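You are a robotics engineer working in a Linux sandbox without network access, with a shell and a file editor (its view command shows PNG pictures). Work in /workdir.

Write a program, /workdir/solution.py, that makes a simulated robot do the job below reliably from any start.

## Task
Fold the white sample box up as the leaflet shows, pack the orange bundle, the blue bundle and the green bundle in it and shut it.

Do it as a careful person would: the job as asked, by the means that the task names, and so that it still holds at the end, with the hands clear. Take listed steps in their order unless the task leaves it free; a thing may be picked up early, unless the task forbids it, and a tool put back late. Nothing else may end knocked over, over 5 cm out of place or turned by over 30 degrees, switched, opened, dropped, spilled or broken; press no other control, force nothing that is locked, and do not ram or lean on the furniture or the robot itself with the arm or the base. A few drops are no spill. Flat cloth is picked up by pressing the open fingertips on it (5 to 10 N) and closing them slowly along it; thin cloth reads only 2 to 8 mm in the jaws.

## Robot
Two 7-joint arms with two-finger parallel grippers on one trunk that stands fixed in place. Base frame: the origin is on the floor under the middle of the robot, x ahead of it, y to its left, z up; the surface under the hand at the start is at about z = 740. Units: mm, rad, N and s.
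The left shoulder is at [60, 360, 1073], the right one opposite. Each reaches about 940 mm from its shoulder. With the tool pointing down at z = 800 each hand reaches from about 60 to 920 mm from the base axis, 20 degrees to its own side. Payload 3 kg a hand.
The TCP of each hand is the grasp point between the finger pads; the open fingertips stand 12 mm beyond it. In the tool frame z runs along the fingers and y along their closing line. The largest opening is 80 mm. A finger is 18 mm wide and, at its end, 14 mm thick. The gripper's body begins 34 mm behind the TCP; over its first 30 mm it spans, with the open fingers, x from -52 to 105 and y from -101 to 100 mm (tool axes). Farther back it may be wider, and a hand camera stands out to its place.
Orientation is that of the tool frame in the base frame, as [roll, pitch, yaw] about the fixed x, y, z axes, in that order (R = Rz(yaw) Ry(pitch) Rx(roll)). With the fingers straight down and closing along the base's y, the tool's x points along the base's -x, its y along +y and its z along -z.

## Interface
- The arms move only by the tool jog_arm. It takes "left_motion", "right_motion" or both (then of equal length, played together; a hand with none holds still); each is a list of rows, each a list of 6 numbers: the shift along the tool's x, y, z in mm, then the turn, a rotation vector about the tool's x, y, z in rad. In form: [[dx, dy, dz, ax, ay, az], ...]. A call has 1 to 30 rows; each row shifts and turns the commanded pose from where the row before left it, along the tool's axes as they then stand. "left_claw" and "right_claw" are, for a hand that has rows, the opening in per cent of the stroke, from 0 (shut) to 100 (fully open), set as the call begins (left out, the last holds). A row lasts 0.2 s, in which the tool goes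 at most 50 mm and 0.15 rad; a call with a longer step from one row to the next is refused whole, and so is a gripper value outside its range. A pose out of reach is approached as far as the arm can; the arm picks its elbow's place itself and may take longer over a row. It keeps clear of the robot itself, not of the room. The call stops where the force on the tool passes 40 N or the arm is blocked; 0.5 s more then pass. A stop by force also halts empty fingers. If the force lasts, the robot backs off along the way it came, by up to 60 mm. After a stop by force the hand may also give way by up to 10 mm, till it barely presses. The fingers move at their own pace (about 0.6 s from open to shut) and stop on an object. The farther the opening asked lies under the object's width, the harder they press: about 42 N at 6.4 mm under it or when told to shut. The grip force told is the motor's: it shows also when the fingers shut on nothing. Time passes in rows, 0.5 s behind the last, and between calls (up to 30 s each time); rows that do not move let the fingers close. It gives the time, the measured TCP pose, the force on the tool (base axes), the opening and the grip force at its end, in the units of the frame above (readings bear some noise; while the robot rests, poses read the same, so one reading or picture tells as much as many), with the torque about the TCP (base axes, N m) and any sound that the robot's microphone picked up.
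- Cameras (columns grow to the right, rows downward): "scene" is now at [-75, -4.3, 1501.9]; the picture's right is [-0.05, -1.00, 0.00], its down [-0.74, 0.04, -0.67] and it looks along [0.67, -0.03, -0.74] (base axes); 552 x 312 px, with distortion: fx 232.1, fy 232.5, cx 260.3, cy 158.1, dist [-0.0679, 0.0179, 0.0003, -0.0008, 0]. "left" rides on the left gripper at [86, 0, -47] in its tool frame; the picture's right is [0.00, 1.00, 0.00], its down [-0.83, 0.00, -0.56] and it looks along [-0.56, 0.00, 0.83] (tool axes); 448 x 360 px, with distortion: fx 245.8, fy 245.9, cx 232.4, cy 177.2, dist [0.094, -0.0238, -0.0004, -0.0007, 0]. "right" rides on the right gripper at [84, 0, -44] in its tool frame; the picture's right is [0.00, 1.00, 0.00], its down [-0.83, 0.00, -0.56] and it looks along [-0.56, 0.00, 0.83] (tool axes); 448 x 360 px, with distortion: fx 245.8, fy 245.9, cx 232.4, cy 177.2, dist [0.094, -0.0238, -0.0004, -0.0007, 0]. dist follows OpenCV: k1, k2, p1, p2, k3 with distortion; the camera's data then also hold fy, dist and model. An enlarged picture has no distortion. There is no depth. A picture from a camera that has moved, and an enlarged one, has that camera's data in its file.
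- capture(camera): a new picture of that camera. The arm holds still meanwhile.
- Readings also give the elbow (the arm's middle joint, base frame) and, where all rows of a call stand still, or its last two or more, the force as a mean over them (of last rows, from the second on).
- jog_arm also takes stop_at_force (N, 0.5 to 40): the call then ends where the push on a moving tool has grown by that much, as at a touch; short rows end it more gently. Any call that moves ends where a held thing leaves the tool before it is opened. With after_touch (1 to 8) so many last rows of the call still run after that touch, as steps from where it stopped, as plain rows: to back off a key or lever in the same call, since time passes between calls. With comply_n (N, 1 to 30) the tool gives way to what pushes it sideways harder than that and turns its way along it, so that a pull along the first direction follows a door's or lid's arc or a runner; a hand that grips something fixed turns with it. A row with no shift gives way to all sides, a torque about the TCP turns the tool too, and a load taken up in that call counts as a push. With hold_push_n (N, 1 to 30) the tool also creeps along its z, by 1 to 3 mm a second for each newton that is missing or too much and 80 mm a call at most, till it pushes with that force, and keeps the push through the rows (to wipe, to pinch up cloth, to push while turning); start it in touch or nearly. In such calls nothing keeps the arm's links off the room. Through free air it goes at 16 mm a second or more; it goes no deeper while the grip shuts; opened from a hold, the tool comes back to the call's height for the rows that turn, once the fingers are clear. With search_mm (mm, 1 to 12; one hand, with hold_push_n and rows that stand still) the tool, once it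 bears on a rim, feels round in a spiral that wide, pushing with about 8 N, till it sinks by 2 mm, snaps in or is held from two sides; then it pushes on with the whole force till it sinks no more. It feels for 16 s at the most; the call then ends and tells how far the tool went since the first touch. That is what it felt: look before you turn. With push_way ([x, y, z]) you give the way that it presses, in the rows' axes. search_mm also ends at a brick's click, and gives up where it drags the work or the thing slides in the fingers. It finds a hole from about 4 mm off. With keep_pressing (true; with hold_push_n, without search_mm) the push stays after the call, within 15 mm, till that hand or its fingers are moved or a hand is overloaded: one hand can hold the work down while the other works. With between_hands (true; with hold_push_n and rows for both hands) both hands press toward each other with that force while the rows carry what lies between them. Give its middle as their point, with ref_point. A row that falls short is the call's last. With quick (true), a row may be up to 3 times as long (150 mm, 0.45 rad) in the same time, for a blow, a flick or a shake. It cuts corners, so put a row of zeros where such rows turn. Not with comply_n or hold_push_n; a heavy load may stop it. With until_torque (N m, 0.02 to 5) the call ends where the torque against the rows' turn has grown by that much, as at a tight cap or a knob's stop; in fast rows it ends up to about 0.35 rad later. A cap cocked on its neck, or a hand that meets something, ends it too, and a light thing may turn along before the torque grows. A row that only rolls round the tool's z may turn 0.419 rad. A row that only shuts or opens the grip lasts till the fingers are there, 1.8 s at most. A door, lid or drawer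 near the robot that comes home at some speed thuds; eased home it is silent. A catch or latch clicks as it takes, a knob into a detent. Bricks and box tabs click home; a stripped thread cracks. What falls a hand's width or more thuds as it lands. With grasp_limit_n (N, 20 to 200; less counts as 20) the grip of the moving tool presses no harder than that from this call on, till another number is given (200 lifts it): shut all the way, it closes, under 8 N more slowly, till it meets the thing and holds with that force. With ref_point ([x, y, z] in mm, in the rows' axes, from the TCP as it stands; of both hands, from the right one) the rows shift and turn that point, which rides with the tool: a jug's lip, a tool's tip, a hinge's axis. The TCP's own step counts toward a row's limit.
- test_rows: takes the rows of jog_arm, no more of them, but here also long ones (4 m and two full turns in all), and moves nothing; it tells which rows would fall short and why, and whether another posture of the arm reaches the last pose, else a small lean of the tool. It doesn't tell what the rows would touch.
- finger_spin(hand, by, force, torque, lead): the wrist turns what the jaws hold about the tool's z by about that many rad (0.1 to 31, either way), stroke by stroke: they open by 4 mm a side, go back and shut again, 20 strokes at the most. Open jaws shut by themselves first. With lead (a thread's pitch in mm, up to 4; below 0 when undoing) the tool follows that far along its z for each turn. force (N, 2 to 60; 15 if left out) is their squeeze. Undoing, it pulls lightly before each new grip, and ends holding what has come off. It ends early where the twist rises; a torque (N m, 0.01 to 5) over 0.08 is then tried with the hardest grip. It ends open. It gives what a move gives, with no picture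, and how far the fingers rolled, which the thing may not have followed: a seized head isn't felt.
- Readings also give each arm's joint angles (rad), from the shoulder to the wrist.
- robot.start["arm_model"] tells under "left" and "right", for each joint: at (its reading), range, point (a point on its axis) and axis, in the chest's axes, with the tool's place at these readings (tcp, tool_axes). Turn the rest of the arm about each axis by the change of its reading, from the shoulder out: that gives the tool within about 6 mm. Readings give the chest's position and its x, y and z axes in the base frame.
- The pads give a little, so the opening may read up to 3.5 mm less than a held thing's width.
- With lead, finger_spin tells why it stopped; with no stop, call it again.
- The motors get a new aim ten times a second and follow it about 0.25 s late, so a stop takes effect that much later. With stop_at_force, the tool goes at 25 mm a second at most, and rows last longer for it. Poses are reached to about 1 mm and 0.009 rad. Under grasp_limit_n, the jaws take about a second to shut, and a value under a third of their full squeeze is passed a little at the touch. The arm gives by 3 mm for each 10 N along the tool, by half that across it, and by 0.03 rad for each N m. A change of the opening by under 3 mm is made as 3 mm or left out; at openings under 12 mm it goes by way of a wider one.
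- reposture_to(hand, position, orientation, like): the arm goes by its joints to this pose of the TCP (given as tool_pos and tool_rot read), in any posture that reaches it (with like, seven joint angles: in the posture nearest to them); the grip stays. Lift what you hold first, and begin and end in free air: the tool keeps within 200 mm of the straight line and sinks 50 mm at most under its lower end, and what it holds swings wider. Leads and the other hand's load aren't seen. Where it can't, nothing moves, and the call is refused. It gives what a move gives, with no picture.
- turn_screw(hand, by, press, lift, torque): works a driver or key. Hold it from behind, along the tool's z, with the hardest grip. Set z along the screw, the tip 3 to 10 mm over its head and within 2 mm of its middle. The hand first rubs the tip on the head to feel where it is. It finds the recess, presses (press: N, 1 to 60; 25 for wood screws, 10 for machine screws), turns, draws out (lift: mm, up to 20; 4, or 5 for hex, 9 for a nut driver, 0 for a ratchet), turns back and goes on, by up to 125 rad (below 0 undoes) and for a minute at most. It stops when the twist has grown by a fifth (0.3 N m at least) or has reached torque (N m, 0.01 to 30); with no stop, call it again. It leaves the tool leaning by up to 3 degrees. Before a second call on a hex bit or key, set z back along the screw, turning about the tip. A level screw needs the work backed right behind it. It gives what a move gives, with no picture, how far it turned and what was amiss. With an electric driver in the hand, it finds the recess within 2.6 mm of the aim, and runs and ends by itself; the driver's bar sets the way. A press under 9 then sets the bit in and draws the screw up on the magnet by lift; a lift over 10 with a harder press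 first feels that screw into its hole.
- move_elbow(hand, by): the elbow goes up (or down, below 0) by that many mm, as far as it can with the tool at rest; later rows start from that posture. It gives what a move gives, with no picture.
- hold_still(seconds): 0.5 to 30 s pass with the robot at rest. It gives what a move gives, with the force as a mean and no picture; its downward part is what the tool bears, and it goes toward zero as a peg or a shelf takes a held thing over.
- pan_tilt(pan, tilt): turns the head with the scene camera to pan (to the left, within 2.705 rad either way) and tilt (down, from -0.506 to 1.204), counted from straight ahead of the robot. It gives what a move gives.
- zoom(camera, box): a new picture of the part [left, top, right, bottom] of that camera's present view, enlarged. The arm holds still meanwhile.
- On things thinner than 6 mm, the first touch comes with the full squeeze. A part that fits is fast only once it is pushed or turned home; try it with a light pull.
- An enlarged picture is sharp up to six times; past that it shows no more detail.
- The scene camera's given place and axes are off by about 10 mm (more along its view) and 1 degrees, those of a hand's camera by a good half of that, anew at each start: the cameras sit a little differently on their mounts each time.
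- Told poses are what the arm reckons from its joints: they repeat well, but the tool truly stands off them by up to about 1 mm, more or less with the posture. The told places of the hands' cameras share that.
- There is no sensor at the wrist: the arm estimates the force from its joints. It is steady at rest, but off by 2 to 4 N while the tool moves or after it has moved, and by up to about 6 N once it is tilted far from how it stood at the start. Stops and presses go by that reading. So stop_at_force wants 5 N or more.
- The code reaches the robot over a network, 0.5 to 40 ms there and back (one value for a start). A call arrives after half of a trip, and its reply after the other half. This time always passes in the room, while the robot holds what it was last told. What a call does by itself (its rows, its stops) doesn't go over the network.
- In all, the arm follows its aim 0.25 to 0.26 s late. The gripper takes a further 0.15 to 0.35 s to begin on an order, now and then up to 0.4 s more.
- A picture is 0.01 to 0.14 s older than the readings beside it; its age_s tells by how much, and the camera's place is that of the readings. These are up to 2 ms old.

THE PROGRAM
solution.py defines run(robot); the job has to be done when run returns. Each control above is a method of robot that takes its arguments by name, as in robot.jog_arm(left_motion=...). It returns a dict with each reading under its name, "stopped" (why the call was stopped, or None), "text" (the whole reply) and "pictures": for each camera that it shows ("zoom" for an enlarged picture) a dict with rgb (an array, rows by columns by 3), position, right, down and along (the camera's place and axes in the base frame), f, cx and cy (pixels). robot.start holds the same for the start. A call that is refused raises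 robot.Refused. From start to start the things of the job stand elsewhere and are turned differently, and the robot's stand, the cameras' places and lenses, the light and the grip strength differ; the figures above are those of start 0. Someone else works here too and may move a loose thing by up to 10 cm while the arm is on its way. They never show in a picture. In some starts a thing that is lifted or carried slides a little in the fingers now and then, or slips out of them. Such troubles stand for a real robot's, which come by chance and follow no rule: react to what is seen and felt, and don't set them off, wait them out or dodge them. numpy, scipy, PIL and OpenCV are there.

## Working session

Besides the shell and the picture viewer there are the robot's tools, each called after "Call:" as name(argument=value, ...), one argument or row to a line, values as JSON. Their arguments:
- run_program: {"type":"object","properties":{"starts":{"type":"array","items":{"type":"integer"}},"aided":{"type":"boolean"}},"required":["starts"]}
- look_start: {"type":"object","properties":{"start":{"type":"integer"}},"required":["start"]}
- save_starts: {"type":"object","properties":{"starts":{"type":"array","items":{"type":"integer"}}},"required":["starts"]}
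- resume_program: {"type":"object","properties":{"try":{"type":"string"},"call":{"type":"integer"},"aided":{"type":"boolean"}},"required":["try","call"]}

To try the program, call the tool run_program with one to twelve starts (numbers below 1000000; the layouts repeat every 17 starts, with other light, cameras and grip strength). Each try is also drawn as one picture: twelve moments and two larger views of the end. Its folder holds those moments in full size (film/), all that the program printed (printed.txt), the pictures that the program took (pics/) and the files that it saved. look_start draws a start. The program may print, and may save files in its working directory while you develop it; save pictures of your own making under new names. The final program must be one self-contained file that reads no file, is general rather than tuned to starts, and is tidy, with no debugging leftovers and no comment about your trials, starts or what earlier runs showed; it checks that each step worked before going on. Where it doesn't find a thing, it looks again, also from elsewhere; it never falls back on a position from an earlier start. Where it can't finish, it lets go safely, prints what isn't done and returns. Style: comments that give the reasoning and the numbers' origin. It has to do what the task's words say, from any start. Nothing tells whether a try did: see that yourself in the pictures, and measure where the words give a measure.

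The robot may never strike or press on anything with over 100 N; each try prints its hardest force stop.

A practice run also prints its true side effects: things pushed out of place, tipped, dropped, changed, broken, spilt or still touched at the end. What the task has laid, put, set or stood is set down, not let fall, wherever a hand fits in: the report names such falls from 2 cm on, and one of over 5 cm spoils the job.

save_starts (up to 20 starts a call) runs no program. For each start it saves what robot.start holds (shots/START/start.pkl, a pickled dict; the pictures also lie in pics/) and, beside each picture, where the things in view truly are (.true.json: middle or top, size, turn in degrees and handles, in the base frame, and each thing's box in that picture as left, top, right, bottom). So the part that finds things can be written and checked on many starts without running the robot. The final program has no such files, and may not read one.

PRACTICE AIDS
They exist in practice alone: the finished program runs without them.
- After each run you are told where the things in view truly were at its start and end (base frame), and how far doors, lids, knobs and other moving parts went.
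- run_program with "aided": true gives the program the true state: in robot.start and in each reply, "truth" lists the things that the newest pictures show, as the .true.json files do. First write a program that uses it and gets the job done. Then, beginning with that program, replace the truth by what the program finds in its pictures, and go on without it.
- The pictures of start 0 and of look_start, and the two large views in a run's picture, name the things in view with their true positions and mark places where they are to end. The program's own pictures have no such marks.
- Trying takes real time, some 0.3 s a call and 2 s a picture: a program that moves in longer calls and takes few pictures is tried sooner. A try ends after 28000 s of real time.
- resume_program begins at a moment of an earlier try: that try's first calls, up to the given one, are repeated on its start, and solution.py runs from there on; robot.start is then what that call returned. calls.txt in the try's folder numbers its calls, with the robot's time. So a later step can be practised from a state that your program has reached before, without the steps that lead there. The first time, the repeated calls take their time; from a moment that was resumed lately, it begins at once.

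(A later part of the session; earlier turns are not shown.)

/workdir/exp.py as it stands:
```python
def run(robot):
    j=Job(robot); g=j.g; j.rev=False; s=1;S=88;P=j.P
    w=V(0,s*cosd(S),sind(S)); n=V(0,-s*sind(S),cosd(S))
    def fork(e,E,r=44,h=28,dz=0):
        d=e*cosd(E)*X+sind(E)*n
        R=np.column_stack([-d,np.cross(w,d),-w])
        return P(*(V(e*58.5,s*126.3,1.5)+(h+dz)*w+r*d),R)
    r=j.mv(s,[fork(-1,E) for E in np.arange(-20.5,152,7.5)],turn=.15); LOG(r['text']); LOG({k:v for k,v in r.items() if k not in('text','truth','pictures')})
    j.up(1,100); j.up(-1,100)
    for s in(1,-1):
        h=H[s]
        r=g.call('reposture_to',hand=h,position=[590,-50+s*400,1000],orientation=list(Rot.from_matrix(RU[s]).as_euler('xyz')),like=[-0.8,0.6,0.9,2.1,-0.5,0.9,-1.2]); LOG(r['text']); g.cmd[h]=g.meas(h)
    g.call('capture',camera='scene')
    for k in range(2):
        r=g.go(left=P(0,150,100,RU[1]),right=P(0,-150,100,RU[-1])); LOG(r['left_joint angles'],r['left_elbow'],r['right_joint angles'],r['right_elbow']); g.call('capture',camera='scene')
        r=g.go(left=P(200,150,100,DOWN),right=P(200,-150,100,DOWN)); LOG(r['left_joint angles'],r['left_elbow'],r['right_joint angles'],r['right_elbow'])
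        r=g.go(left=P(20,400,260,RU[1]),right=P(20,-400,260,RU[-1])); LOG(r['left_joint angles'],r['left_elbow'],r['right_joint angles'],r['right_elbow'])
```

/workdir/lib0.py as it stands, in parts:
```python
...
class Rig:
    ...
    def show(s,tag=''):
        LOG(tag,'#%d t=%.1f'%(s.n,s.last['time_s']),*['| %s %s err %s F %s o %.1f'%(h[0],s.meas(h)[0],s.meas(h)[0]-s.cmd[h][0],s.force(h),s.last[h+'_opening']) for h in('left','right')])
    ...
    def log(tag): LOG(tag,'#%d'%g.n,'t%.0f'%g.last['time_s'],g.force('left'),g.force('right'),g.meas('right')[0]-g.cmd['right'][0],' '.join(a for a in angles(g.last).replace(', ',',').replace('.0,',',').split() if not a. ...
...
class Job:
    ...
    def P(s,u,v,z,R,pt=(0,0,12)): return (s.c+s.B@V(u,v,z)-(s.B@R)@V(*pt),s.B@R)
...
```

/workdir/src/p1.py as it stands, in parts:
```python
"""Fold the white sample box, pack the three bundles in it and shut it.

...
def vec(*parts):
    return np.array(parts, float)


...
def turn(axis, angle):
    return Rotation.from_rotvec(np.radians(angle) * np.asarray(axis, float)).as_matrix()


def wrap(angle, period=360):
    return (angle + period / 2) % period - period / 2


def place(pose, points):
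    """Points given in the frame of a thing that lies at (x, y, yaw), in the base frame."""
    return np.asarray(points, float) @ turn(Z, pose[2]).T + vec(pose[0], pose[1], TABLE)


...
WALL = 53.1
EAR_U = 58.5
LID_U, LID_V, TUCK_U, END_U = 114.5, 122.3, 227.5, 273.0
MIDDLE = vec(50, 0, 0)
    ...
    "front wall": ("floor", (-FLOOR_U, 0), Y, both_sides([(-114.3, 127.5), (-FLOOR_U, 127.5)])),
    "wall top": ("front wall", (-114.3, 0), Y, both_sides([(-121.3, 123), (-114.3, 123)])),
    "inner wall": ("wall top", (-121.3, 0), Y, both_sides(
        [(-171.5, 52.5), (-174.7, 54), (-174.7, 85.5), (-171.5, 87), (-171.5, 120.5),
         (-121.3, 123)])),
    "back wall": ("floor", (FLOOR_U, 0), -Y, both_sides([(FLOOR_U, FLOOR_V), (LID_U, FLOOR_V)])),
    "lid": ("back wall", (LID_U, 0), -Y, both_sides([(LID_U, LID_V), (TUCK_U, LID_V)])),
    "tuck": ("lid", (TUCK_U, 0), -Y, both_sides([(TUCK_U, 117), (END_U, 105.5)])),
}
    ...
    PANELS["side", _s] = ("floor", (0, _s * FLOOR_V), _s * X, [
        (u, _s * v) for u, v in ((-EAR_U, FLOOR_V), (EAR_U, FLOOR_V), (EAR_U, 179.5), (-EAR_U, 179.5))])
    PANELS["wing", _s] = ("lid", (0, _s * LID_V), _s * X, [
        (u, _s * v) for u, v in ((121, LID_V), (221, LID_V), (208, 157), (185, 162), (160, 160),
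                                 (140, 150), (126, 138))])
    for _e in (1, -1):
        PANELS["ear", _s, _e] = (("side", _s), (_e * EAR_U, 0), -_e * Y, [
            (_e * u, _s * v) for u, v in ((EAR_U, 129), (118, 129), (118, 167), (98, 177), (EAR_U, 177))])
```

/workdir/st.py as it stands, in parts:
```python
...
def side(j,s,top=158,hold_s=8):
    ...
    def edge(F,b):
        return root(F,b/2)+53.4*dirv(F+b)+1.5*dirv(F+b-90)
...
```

View /workdir/v/a.png

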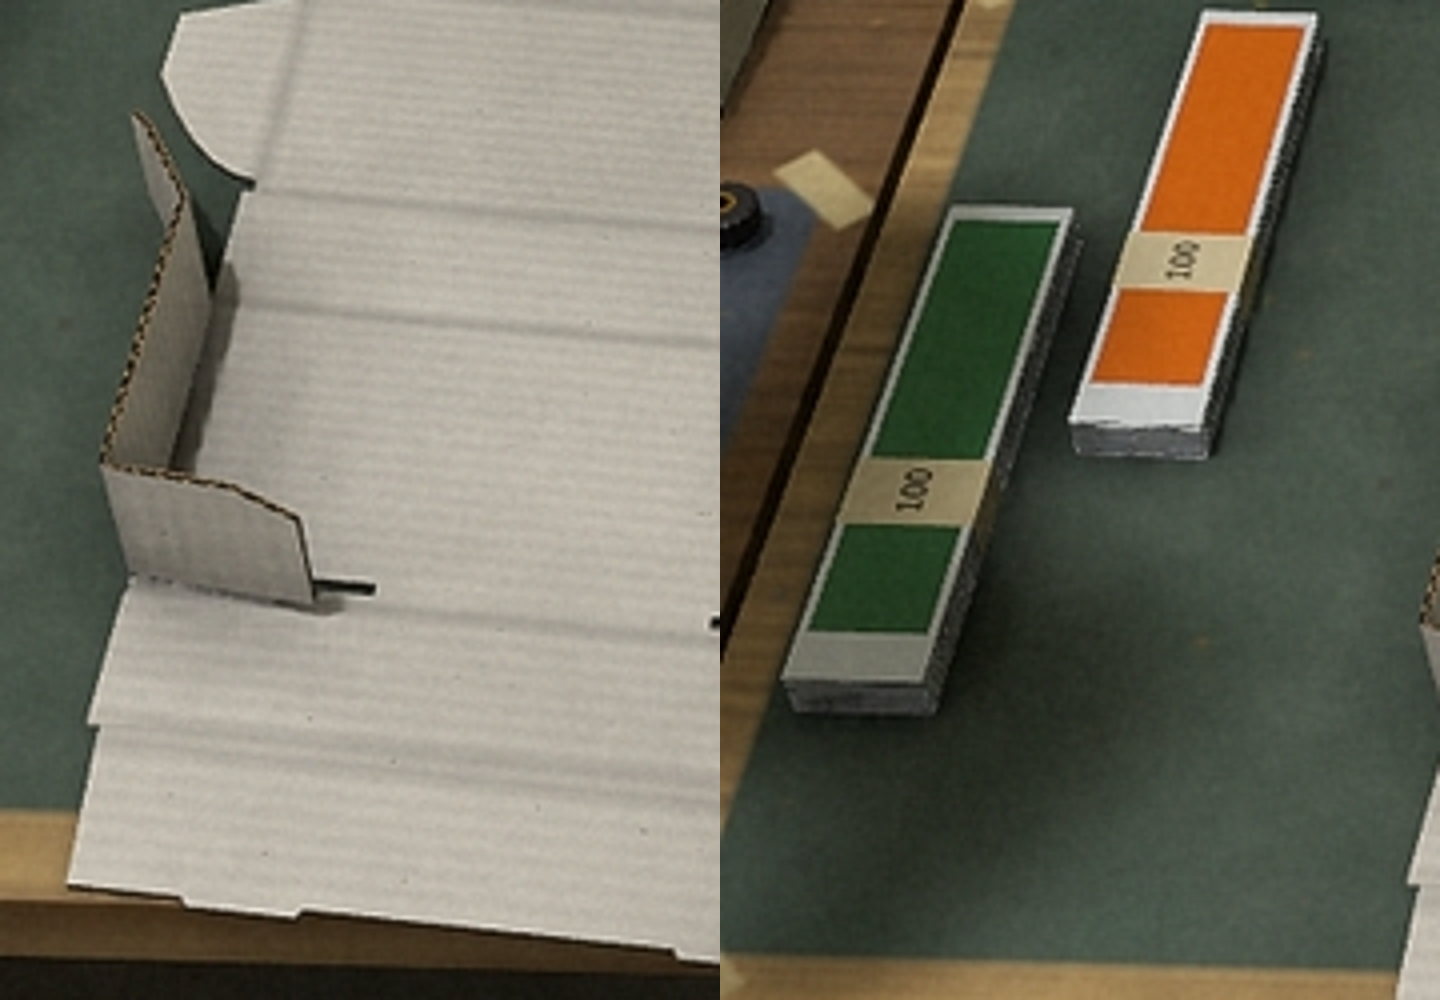

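```bash
cd /workdir; cat > src/p2.py <<'E'


def outline_edges(outline, spacing, z=0):
    """Edge samples along a closed outline, clear of its corners.

    A sample is three points: one on the edge, one 1 mm outward and one 1 mm along it.
    """
    corners = np.array([(*corner, z) for corner in outline], float)
    following = np.roll(corners, -1, 0)
    up = np.sign(np.cross(corners, following)[:, 2].sum()) * Z
    edges = []
    for a, b in zip(corners, following):
        length = np.linalg.norm(b - a)
        along = (b - a) / length
        for distance in np.linspace(0, length, int(length / spacing) + 2)[1:-1]:
            point = a + distance * along
            edges.append([point, point + np.cross(along, up), point + along])
    return np.array(edges)


def flat_map():
    """For each square millimetre of the flat blank, the number of its panel (0 outside)."""
    labels = np.zeros((600, 600), np.uint8)
    for number, panel in enumerate(PANELS.values(), 1):
        cv2.fillPoly(labels, [np.int32(np.round(np.array(panel[3]) + 300))], number)
    return labels


FLAT_MAP = flat_map()
RIMS = {name: outline_edges(panel[3], 5) for name, panel in PANELS.items()}


def panel_at(points):
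    u, v = np.clip(points[:, :2] + 300.5, 0, 599).astype(int).T
    return FLAT_MAP[v, u]


def panel_frames(folds):
    """For each panel, the (rotation, shift) from the flat blank to the folded box."""
    frames = {"floor": (np.eye(3), HALF * Z)}
    for name, (parent, point, axis, _) in PANELS.items():
        if parent:
            rotation, shift = frames[parent]
            fold, point = turn(axis, folds.get(name, 0)), vec(*point, 0)
            frames[name] = rotation @ fold, shift + rotation @ (point - fold @ point)
    return frames


def first_hit(frames, eye, points):
    """How far behind each point its sight line first meets card (below 0: in front of it)."""
    distance = np.linalg.norm(points - eye, axis=1)
    nearest = np.full(len(points), np.inf)
    for number, name in enumerate(PANELS, 1):
        rotation, shift = frames[name]
        start, ways = (eye - shift) @ rotation, (points - eye) @ rotation / distance[:, None]
        slope = np.copysign(np.maximum(np.abs(ways[:, 2]), 1e-6), ways[:, 2])
        reach = (np.copysign(HALF, start[2]) - start[2]) / slope
        met = (panel_at(start + reach[:, None] * ways) == number) & (reach > 0)
        nearest[met] = np.minimum(nearest, reach)[met]
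    return nearest - distance


def box_edges(folds, eye, names=PANELS, inner=False):
    """The edges where white faces end against the table, as seen from the eye (box frame).

    With inner, edges in front of other panels count too where their cut side shows, as that
    is dark brown.
    """
    frames = panel_frames(folds)
    edges, cut = [], []
    for name in names:
        rotation, shift = frames[name]
        rim = RIMS[name]
        outward = rim[:, 1] - rim[:, 0]
        sight = (eye - shift) @ rotation - rim[:, 0]
        sight /= np.linalg.norm(sight, axis=1)[:, None]
        shows = np.abs(sight[:, 2]) > 0.08
        face = rim + (HALF * np.sign(sight[:, 2:]) * Z)[:, None]
        edges.append((face @ rotation.T + shift)[shows])
        free = panel_at(rim[:, 0] + 1.5 * outward) == 0
        cut.append((free & (np.sum(sight * outward, 1) > 0.3))[shows])
    edges, cut = np.concatenate(edges), np.concatenate(cut)
    points, outward = edges[:, 0], edges[:, 1] - edges[:, 0]
    own, near, far = first_hit(frames, eye, np.vstack([points + d * outward for d in (-2, 2.5, 6)])).reshape(3, -1)
    return edges[(own > -2) & ((np.isinf(near) & np.isinf(far)) | (cut & inner))]


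# ---------------------------------------------------------------- pictures

class View:
    """A picture and its camera.  fix corrects the camera's told place: a small turn (rad)
    and a shift, both in the camera's own axes."""

    def __init__(self, picture, fix=np.zeros(6)):
        self.rgb = np.asarray(picture["rgb"], np.float32)
        # The weakest of the three colours tells white card from wood, mat and print alike.
        self.white = cv2.GaussianBlur(self.rgb.min(2), (0, 0), 0.6)
        self.told_axes = np.array([picture["right"], picture["down"], picture["along"]], float)
        self.told_eye = np.array(picture["position"], float)
        self.focal = vec(picture["f"], picture.get("fy", picture["f"]))
        self.centre = vec(picture["cx"], picture["cy"])
        self.lens = np.array(picture.get("dist", np.zeros(5)), float)
        self.correct(fix)

    def correct(self, fix):
        self.axes = Rotation.from_rotvec(fix[:3]).as_matrix() @ self.told_axes
        self.eye = self.told_eye + fix[3:] @ self.told_axes

    def eye_in(self, pose):
        return (self.eye - vec(pose[0], pose[1], TABLE)) @ turn(Z, pose[2])

    def project(self, points):
        ray = (points - self.eye) @ self.axes.T
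        depth = np.maximum(ray[..., 2], 1)
        x, y = np.clip(ray[..., 0] / depth, -1.6, 1.6), np.clip(ray[..., 1] / depth, -1.6, 1.6)
        k1, k2, p1, p2, k3 = self.lens
        r2 = x * x + y * y
        radial = 1 + r2 * (k1 + r2 * (k2 + r2 * k3))
        bent = np.stack([x * radial + 2 * p1 * x * y + p2 * (r2 + 2 * x * x),
                         y * radial + 2 * p2 * x * y + p1 * (r2 + 2 * y * y)], -1)
        return bent * self.focal + self.centre

    def shows(self, pixels):
        return np.all((pixels >= 1) & (pixels <= vec(*self.white.shape[::-1]) - 2), -1)

    def sample(self, image, pixels):
        pixels = pixels.astype(np.float32)
        return cv2.remap(image, pixels[..., 0], pixels[..., 1], cv2.INTER_LINEAR,
                         borderMode=cv2.BORDER_REPLICATE)

    def from_above(self, image, xs, ys, z=0):
        """The image laid flat on a level plane, rows along x and columns along y."""
        pixels = self.project(np.stack(np.broadcast_arrays(xs[:, None], ys, TABLE + z), -1))
        return self.sample(image, pixels), self.shows(pixels)

    def steps(self, edges, window):
        """The strongest step from bright to dark across each edge, within window px.

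        Gives the pixels found, the edges' normals in the picture and each step's height as
        a share of its bright side.
        """
        pixels, normals = edge_normals(self.project(edges))
        offsets = np.arange(-window - 1.5, window + 1.6, 0.5)
        lines = pixels[:, None] + offsets[:, None] * normals[:, None]
        along = (normals[:, ::-1] * [-1, 1])[:, None]
        profile = np.mean([self.sample(self.white, lines + d * along) for d in (-1, 0, 1)], 0)
        drop = profile[:, :-4] - profile[:, 4:]
        rows, best = np.arange(len(drop)), drop[:, 1:-1].argmax(1) + 1
        before, peak, after = (drop[rows, best + k] for k in (-1, 0, 1))
        fine = np.clip((after - before) / np.maximum(4 * peak - 2 * before - 2 * after, 1e-3), -1, 1)
        found = pixels + (offsets[best + 2] + 0.5 * fine)[:, None] * normals
        return found, normals, peak / (profile[rows, best] + 10) * self.shows(found)


def edge_normals(edges):
    """Points and outward unit normals of edge samples that were brought into a plane."""
    along = edges[:, 2, :2] - edges[:, 0, :2]
    normals = along[:, ::-1] * [1, -1] / (np.linalg.norm(along, axis=1)[:, None] + 1e-9)
    return edges[:, 0, :2], normals * np.sign(np.sum(normals * (edges[:, 1] - edges[:, 0])[:, :2], 1))[:, None]


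# A true edge loses a third or more of its brightness within 2 px; grain and creases lose a tenth.
CLEAR_STEP = 0.16


def search(view, edges, centre, reach, yaws, step=4):
    """The poses near centre at which the edges best meet steps in the picture, best first."""
    span, margin = int(reach / step), int(np.abs(edges).max() * 1.6 / step) + 2
    grid = step * np.arange(-span - margin, span + margin + 1)
    top, shown = view.from_above(cv2.GaussianBlur(view.white, (0, 0), 0.7), centre[0] + grid, centre[1] + grid)
    slope_x, slope_y = np.gradient(cv2.GaussianBlur(np.log(top + 15), (0, 0), 1.1))
    # Clipping makes the score count edges met instead of favouring a few harsh ones.
    drops = [np.clip(-slope_x * cos(a) - slope_y * sin(a), -0.05, 0.1) * shown for a in np.arange(0, 360, 15)]
    results = []
    for yaw in yaws:
        rays = place((*centre[:2], yaw), edges) - view.eye
        points, normals = edge_normals(view.eye + rays * (TABLE - view.eye[2]) / rays[..., 2:])
        cells = np.clip(np.round((points - centre[:2]) / step).astype(int) + margin, 0, 2 * margin)
        ways = np.round(np.degrees(np.arctan2(normals[:, 1], normals[:, 0])) / 15).astype(int) % 24
        score = sum(drops[way][i:i + 2 * span + 1, j:j + 2 * span + 1] for (i, j), way in zip(cells, ways))
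        i, j = np.unravel_index(score.argmax(), score.shape)
        results.append((score[i, j], vec(centre[0] + step * (i - span), centre[1] + step * (j - span), yaw)))
    return [pose for _, pose in sorted(results, key=lambda result: -result[0])]


def fit_pose(view, edges, pose, windows=(5, 3, 2, 2)):
    """Refine a pose on the steps in the picture; also gives the share of edges that agree."""
    start = np.array(pose, float)
    for window in windows:
        found, normals, height = view.steps(place(pose, edges), window)
        clear = height > CLEAR_STEP

        def misses(guess):
            return np.sum((view.project(place(guess, edges[:, 0])) - found) * normals, 1)

        # The slight pull toward the start keeps what the picture doesn't show.
        pose = least_squares(lambda guess: np.r_[misses(guess)[clear], 0.03 * (guess - start)],
                             pose, loss="cauchy", f_scale=window / 4).x
    return pose, np.mean(clear & (np.abs(misses(pose)) < 1.2))


def find_box(view, folds, centre, reach, yaws):
    """The box's pose near centre and the share of its outline that the picture confirms."""
    results = []
    for yaw_group in np.array_split(yaws, 1 + len(yaws) // 16):
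        edges = box_edges(folds, view.eye_in((*centre[:2], yaw_group.mean())))
        pose = search(view, edges[::3], centre, reach, yaw_group)[0]
        results.append(fit_pose(view, box_edges(folds, view.eye_in(pose)), pose))
    return max(results, key=lambda result: result[1])


def calibrate(shots, pose):
    """Find the flat blank's true pose and every camera's fix from (camera, view) pairs.

    The cameras are told wrong by some 10 mm, but the arms' own poses are good.  A hand
    camera's error turns with the hand while the blank stays, so pictures from several sides
    tell the two apart; the blank in turn is the target that sets the scene camera right.
    Also gives the share of edges that agree in the worst picture.
    """
    cameras = sorted({camera for camera, _ in shots})
    told_error = vec(0.015, 0.015, 0.015, 8, 8, 8)
    seen_at = [find_box(view, {}, pose, 60, pose[2] + np.arange(-4.0, 4.1, 2))[0] for _, view in shots]
    guess = np.r_[pose, np.zeros(7 * len(cameras))]

    def misses(guess):
        for (camera, view), (points, found, normals) in zip(shots, matches):
            own = guess[3:].reshape(-1, 7)[cameras.index(camera)]
            view.correct(own[:6] * told_error)
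            # The last number of a camera is how far, in px, white bleeds past its edge.
            yield np.sum((view.project(place(guess[:3], points)) - found) * normals, 1) + 0.3 * own[6]

    for window in (6, 4, 2, 2):
        matches, counts = [], []
        for (_, view), seen in zip(shots, seen_at):
            edges = box_edges({}, view.eye_in(seen))
            found, normals, height = view.steps(place(seen, edges), window)
            clear = height > CLEAR_STEP
            matches.append((edges[clear, 0], found[clear], normals[clear]))
            counts.append(len(edges))
        guess = least_squares(lambda guess: np.concatenate([*misses(guess), guess[3:]]), guess,
                              loss="soft_l1" if window == 6 else "cauchy", f_scale=window / 4).x
        agree = min(np.sum(np.abs(miss) < 1.2) / count for miss, count in zip(misses(guess), counts))
        seen_at = [guess[:3]] * len(shots)
    return guess[:3], dict(zip(cameras, guess[3:].reshape(-1, 7)[:, :6] * told_error)), agree
E
cat > vt.py <<'E'
import json,glob,time,pickle,sys,re
for p in ('p1','p2'): exec(open(f'src/{p}.py').read())
np.set_printoptions(precision=2,suppress=True,linewidth=200)
def load(f):
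    c=json.load(open(f.replace('.png','.json'))); c['rgb']=cv2.imread(f)[:,:,::-1].copy(); return c
def truth(i):
    T={}
    for f in glob.glob(f'shots/{i%17}/pics/*.true.json'):
        d=json.load(open(f)); d=d if isinstance(d,list) else d.get('things',d)
        for t in d: T[t['name']]=t
    return T
def tpose(t,a=0): return vec(*t['centre'][:2],t['yaw']+a)
def draw(view,edges,k=3,col=(255,0,0),im=None):
    if im is None: im=cv2.resize(view.rgb.astype(np.uint8),None,fx=k,fy=k,interpolation=cv2.INTER_CUBIC)
    for p in view.project(edges[:,0]): cv2.circle(im,tuple(np.round((p+.5)*k-.5).astype(int)),1,col,-1)
    return im
def save(im,f='v/a.png'): cv2.imwrite(f,np.ascontiguousarray(im[:,:,::-1]))
E
cat > t1.py <<'E'
exec(open('vt.py').read())
for i in range(17):
    v=View(load(f'shots/{i}/pics/000_scene.png')); t=time.time()
    p,a=find_box(v,{},vec(620,0),400,np.arange(0,360,3.))
    e=p-tpose(truth(i)['white sample box'],90); e[2]=wrap(e[2]); print(i,e,'%.2f %.1fs'%(a,time.time()-t))
for i in (1,2,4,13,17):
    fs=sorted(glob.glob(f'runs/039_start{i}/pics/*.png'))[4:11]
    shots=[(re.sub('zoom','scene',f.split('_')[-1][:-4]),View(load(f))) for f in fs]
    p,a=find_box(View(load(f'runs/039_start{i}/pics/000_scene.png')),{},vec(620,0),400,np.arange(0,360,3.)); t=time.time()
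    p,fix,a=calibrate(shots,p)
    e=p-tpose(truth(i)['white sample box'],90); e[2]=wrap(e[2]); print(i,p,e,'%.2f %.1fs'%(a,time.time()-t),{k:np.r_[np.degrees(f[:3]),f[3:]] for k,f in fix.items()})
    pickle.dump((p,fix,shots),open(f'/tmp/cal{i}.pkl','wb'))
E
python3 t1.py
```

```text
0 [-8.18 14.94 -0.05] 1.00 0.8s
1 [10.51  7.17  0.48] 0.96 0.8s
2 [23.58  7.77 -0.85] 0.44 0.7s
3 [ 16.12 -18.33   0.53] 0.79 0.8s
4 [10.37 22.3   1.21] 0.98 0.8s
5 [ 5.05  0.47 -0.6 ] 0.97 0.7s
6 [21.6   2.43  0.19] 0.47 0.7s
7 [-18.2   -8.78  -0.34] 0.90 0.7s
8 [  0.53 -13.42  -0.49] 0.94 0.7s
9 [-14.46  14.42   0.24] 0.99 0.7s
10 [-0.93  9.16  0.3 ] 0.99 0.7s
11 [ 13.86 -10.43  -1.22] 0.64 0.7s
12 [-25.21  10.24   0.81] 0.99 0.7s
13 [  1.86 -12.7   -0.16] 0.99 0.7s
14 [ 1.03 22.4   0.4 ] 0.94 0.7s
15 [-17.03  -0.85   0.04] 0.72 0.7s
16 [-25.83   8.65   0.35] 0.99 0.7s
1 [ 582.22 -143.82   -4.96] [ 0.22 -0.82  0.04] 0.88 0.7s {'left': array([ 0.04, -0.07,  0.39,  1.5 ,  1.64, -2.45]), 'right': array([ -0.07,   0.17,   0.56,   4.37,   6.43, -14.65]), 'scene': array([ 0.01, -0.12, -0.36,  7.38,  4.11, -3.08])}
2 [ 661.12 -161.02  181.91] [ 1.12 -0.02 -0.09] 0.92 0.7s {'left': array([ 0.66,  0.51,  0.21, -3.69, -4.38, -3.22]), 'right': array([ -0.3 ,   0.21,  -0.62,   1.13,  -0.31, -12.99]), 'scene': array([ 1.22, -0.94,  0.87,  0.76,  0.57, 15.44])}
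4 [562.29 -57.88 366.27] [-0.71  0.12  0.27] 0.91 0.8s {'left': array([-0.43, -0.17,  0.04, -6.29, -5.3 ,  6.3 ]), 'right': array([-0.47,  0.06, -0.61,  0.66, -3.37,  7.12]), 'scene': array([  0.34,  -1.26,  -0.3 ,  -0.5 ,  -0.24, -11.15])}
13 [607.61  35.96  -4.71] [ 0.61 -1.04  0.29] 0.87 0.7s {'left': array([-0.15,  0.05,  0.65, -7.8 ,  4.41,  3.9 ]), 'right': array([ 0.2 ,  0.14,  0.06, -3.95, -3.  ,  1.25]), 'scene': array([  0.16,   0.71,   0.2 ,  -0.28,  -4.89, -11.21])}
17 [570.02 -52.45   0.3 ] [-0.98 -0.45  0.3 ] 0.94 0.7s {'left': array([ 0.01, -0.16, -0.44, -1.76,  2.14,  2.05]), 'right': array([ 0.16,  0.46, -0.48, -0.21, -0.42, -0.26]), 'scene': array([ 0.69,  0.25,  0.56,  0.61,  3.81, 19.4 ])}
```

```bash
cd /workdir; cat > t2.py <<'E'
exec(open('vt.py').read())
# mean rectified picture of the blank from all hand views
k=3; us=np.arange(290,-190,-1/k); vs=np.arange(195,-195,-1/k); acc=0;W=0
res={}
for i in (1,2,4,13,17):
    p,fix,shots=pickle.load(open(f'/tmp/cal{i}.pkl','rb'))
    for c,v in shots:
        G=place(p,np.stack(np.broadcast_arrays(us[:,None],vs,3.),-1)); px=v.project(G); w=v.shows(px)/np.linalg.norm(G-v.eye,axis=2)**6*(c!='scene')
        acc=acc+v.sample(v.white,px)*w; W=W+w
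        e=box_edges({},v.eye_in(p)); f,n,h=v.steps(place(p,e),3); P=v.project(place(p,e)); sc=np.sum((P[:,1]-P[:,0])*n,1); d=np.sum((f-P[:,0])*n,1)/sc
        for q,dd,hh,s in zip(e,d,h,sc):
            if hh>.2 and s>.5: res.setdefault((round(q[0,0],1),round(abs(q[0,1]),1),tuple(np.round((q[1]-q[0])[:2]*[1,np.sign(q[0,1])],2)+0)),[]).append(dd)
by={}
for (u,v,n),d in res.items(): by.setdefault((n,round(u*n[0]+v*n[1])//3,u>60,u<-60),[]).append((u,v,np.median(d)))
for key,l in sorted(by.items(),key=lambda kv:kv[1][0][0]):
    l=np.array(sorted(l)); print(np.array(key[0]),l[0,:2],l[-1,:2],l[np.linspace(0,len(l)-1,min(5,len(l))).astype(int),2])
m=(acc/W); m=(m+m[:,::-1])/2; im=np.dstack([np.clip(m*1.3,0,255).astype(np.uint8)]*3)[:,:620].copy()
for n,pn in PANELS.items():
    for u,v in pn[3]: cv2.circle(im,(int(round((195-v)*k)),int(round((290-u)*k))),1,(255,0,0),-1)
save(cv2.resize(im[130:640,:330],None,fx=2,fy=2,interpolation=cv2.INTER_CUBIC))
np.save('/tmp/m.npy',m)
for u in range(118,226,4):
    r=m[int((290-u)*k),:300]; j=np.argmax(r>(r.min()+np.percentile(r,90))/2); print(u,round(195-j/k,1),end=' | ')
E
python3 t2.py
```

```text
[-1.  0.] [-174.7   58.5] [-174.7   81. ] [0.22 0.21 0.21 0.26 0.25]
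[-1.  0.] [-171.5    0. ] [-171.5  115.7] [0.37 0.38 0.42 0.39 0.35]
[-0.05  1.  ] [-166.9  120.7] [-125.9  122.8] [0.29 0.41 0.47 0.53 0.61]
[-1.  0.] [-118.   133.8] [-118.   162.2] [-0.24 -0.23 -0.27 -0.29 -0.28]
[-0.45  0.89] [-114.  169.] [-102.  175.] [0.21 0.21 0.19 0.16]
[0. 1.] [-93.1 177. ] [-63.4 177. ] [0.47 0.49 0.49 0.45 0.46]
[0. 1.] [-53.6 179.5] [ 53.6 179.5] [-0.12 -0.08 -0.07 -0.09 -0.12]
[0. 1.] [ 63.4 177. ] [ 93.1 177. ] [0.49 0.48 0.52 0.46 0.45]
[0.45 0.89] [102. 175.] [114. 169.] [0.72 0.73 0.7  0.74]
[1. 0.] [118.  133.8] [118.  162.2] [0.74 0.87 0.82 0.78 0.81]
[0. 1.] [119.4 122.3] [222.6 122.3] [0.31 0.62]
[-0.95  0.3 ] [122.2 126.2] [124.8 134.1] [ 0.18 -0.49]
[-0.65  0.76] [129.5 141. ] [136.5 147. ] [-0.69 -0.42 -0.34]
[-0.45  0.89] [144. 152.] [156. 158.] [0.11 0.62 1.06 1.27]
[-0.08  1.  ] [164.2 160.3] [180.8 161.7] [3.09 4.76 5.32 5.34 4.96]
[0.21 0.98] [189.6 161. ] [203.4 158. ] [6.06 6.37 6.55 4.63]
[0.94 0.35] [209.6 152.7] [219.4 126.6] [0.19 0.29 0.53 0.65 0.84]
[0.25 0.97] [232.  115.8] [254.8 110.1] [0.51 0.47 0.42 0.34 0.12]
[0.25 0.97] [259.4 109. ] [268.4 106.6] [0.11 0.07 0.07]
[1. 0.] [273.    2.5] [273.  100.6] [0.24 0.18 0.23 0.23 0.18]
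118 167.7 | 122 124.7 | 126 135.3 | 130 140.7 | 134 144.3 | 138 148.0 | 142 150.7 | 146 153.3 | 150 156.0 | 154 158.3 | 158 160.3 | 162 162.3 | 166 164.3 | 170 166.3 | 174 166.7 | 178 166.7 | 182 166.7 | 186 166.7 | 190 166.7 | 194 167.0 | 198 166.7 | 202 166.7 | 206 161.7 | 210 151.7 | 214 142.0 | 218 132.0 | 222 123.3 | 
```

View /workdir/v/a.png

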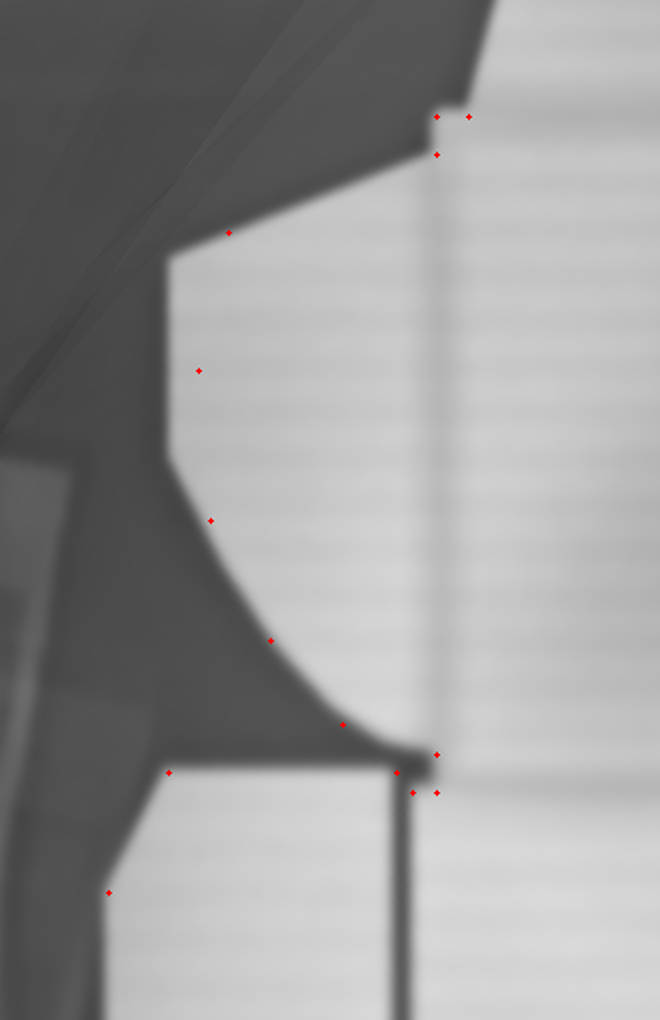

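```bash
cd /workdir; python3 - <<'E'
s=open('src/p1.py').read()
s=s.replace("""[(-171.5, 52.5), (-174.7, 54), (-174.7, 85.5), (-171.5, 87), (-171.5, 120.5),
         (-121.3, 123)]""","""[(-172.4, 52.5), (-175.4, 54), (-175.4, 85.5), (-172.4, 87), (-172.4, 120.8),
         (-121.3, 123.6)]""").replace("[(-121.3, 123), (-114.3, 123)]","[(-121.3, 123.6), (-114.3, 123.6)]").replace("227.5, 273.0","227.5, 272.7").replace("(TUCK_U, 117), (END_U, 105.5)","(TUCK_U, 117.5), (END_U, 105.7)")
s=s.replace("""((121, LID_V), (221, LID_V), (208, 157), (185, 162), (160, 160),
                                 (140, 150), (126, 138))""","""((121, LID_V), (221.7, LID_V), (203.5, WING_V), (170.5, WING_V),
                                 (151.5, 157.2), (137.5, 148), (127.5, 138.5), (122.3, 130))""")
s=s.replace("(118, 129), (118, 167), (98, 177), (EAR_U, 177)","(118.3, 129), (118.3, 167.5), (98.3, 177.5), (EAR_U, 177.5)").replace("EAR_U = 58.5","EAR_U, SIDE_V, WING_V = 58.5, 179.5, 166.8").replace("(EAR_U, 179.5), (-EAR_U, 179.5)","(EAR_U, SIDE_V), (-EAR_U, SIDE_V)")
open('src/p1.py','w').write(s)
E
python3 t1.py | tail -5 | cut -c1-70; cat > t2.py <<'E'
exec(open('vt.py').read())
ims=[]
B=outline_edges([(-111,-22),(111,-22),(111,22),(-111,22)],4,16)
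for i in (1,4,17):
    p,fix,shots=pickle.load(open(f'/tmp/cal{i}.pkl','rb')); T=truth(i)
    for n in('orange','blue','green'):
        q=tpose(T[n+' bundle']); k=3; G=place(q,np.stack(np.broadcast_arrays(np.arange(-125,125,1/k),np.arange(32,-32,-1/k)[:,None],16.),-1)); acc=0;W=1e-30
        for c,v in shots:
            px=v.project(G); w=(v.shows(px)/np.linalg.norm(G-v.eye,axis=2)**8)[...,None]; acc=acc+v.sample(v.rgb,px)*w; W=W+w
        im=(acc/W).astype(np.uint8); cv2.rectangle(im,(14*k,10*k),(236*k,54*k),(255,0,0),1); ims.append(im)
save(np.hstack([np.vstack(ims[:5]),np.vstack(ims[4:])]))
ims=[]
for i in range(17):
    v=View(load(f'shots/{i}/pics/000_scene.png')); p,a=find_box(v,{},vec(620,0),400,np.arange(0,360,3.)); d=(p-tpose(truth(i)['white sample box'],90))
    im=v.from_above(v.rgb,np.arange(1000,350,-2.)+d[0],np.arange(500,-550,-2.)+d[1])[0].astype(np.uint8)
    for x in(400,500,900): cv2.line(im,(0,(1000-x)//2),(525,(1000-x)//2),(255,0,255),1)
    ims.append(im)
save(np.vstack([np.hstack(ims[k:k+3]) for k in (0,3,6,9)]),'v/b.png')
E
python3 t2.py
```

```text
1 [ 582.65 -143.96   -4.81] [ 0.65 -0.96  0.19] 0.94 0.7s {'left': arr
2 [ 660.69 -161.05  181.89] [ 0.69 -0.05 -0.11] 0.98 0.7s {'left': arr
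4 [562.46 -57.79   6.24] [-0.54  0.21  0.24] 0.97 1.0s {'left': array(
13 [608.04  35.82  -4.57] [ 1.04 -1.18  0.43] 0.96 0.6s {'left': array
17 [570.51 -52.44   0.29] [-0.49 -0.44  0.29] 1.00 0.7s {'left': array
```

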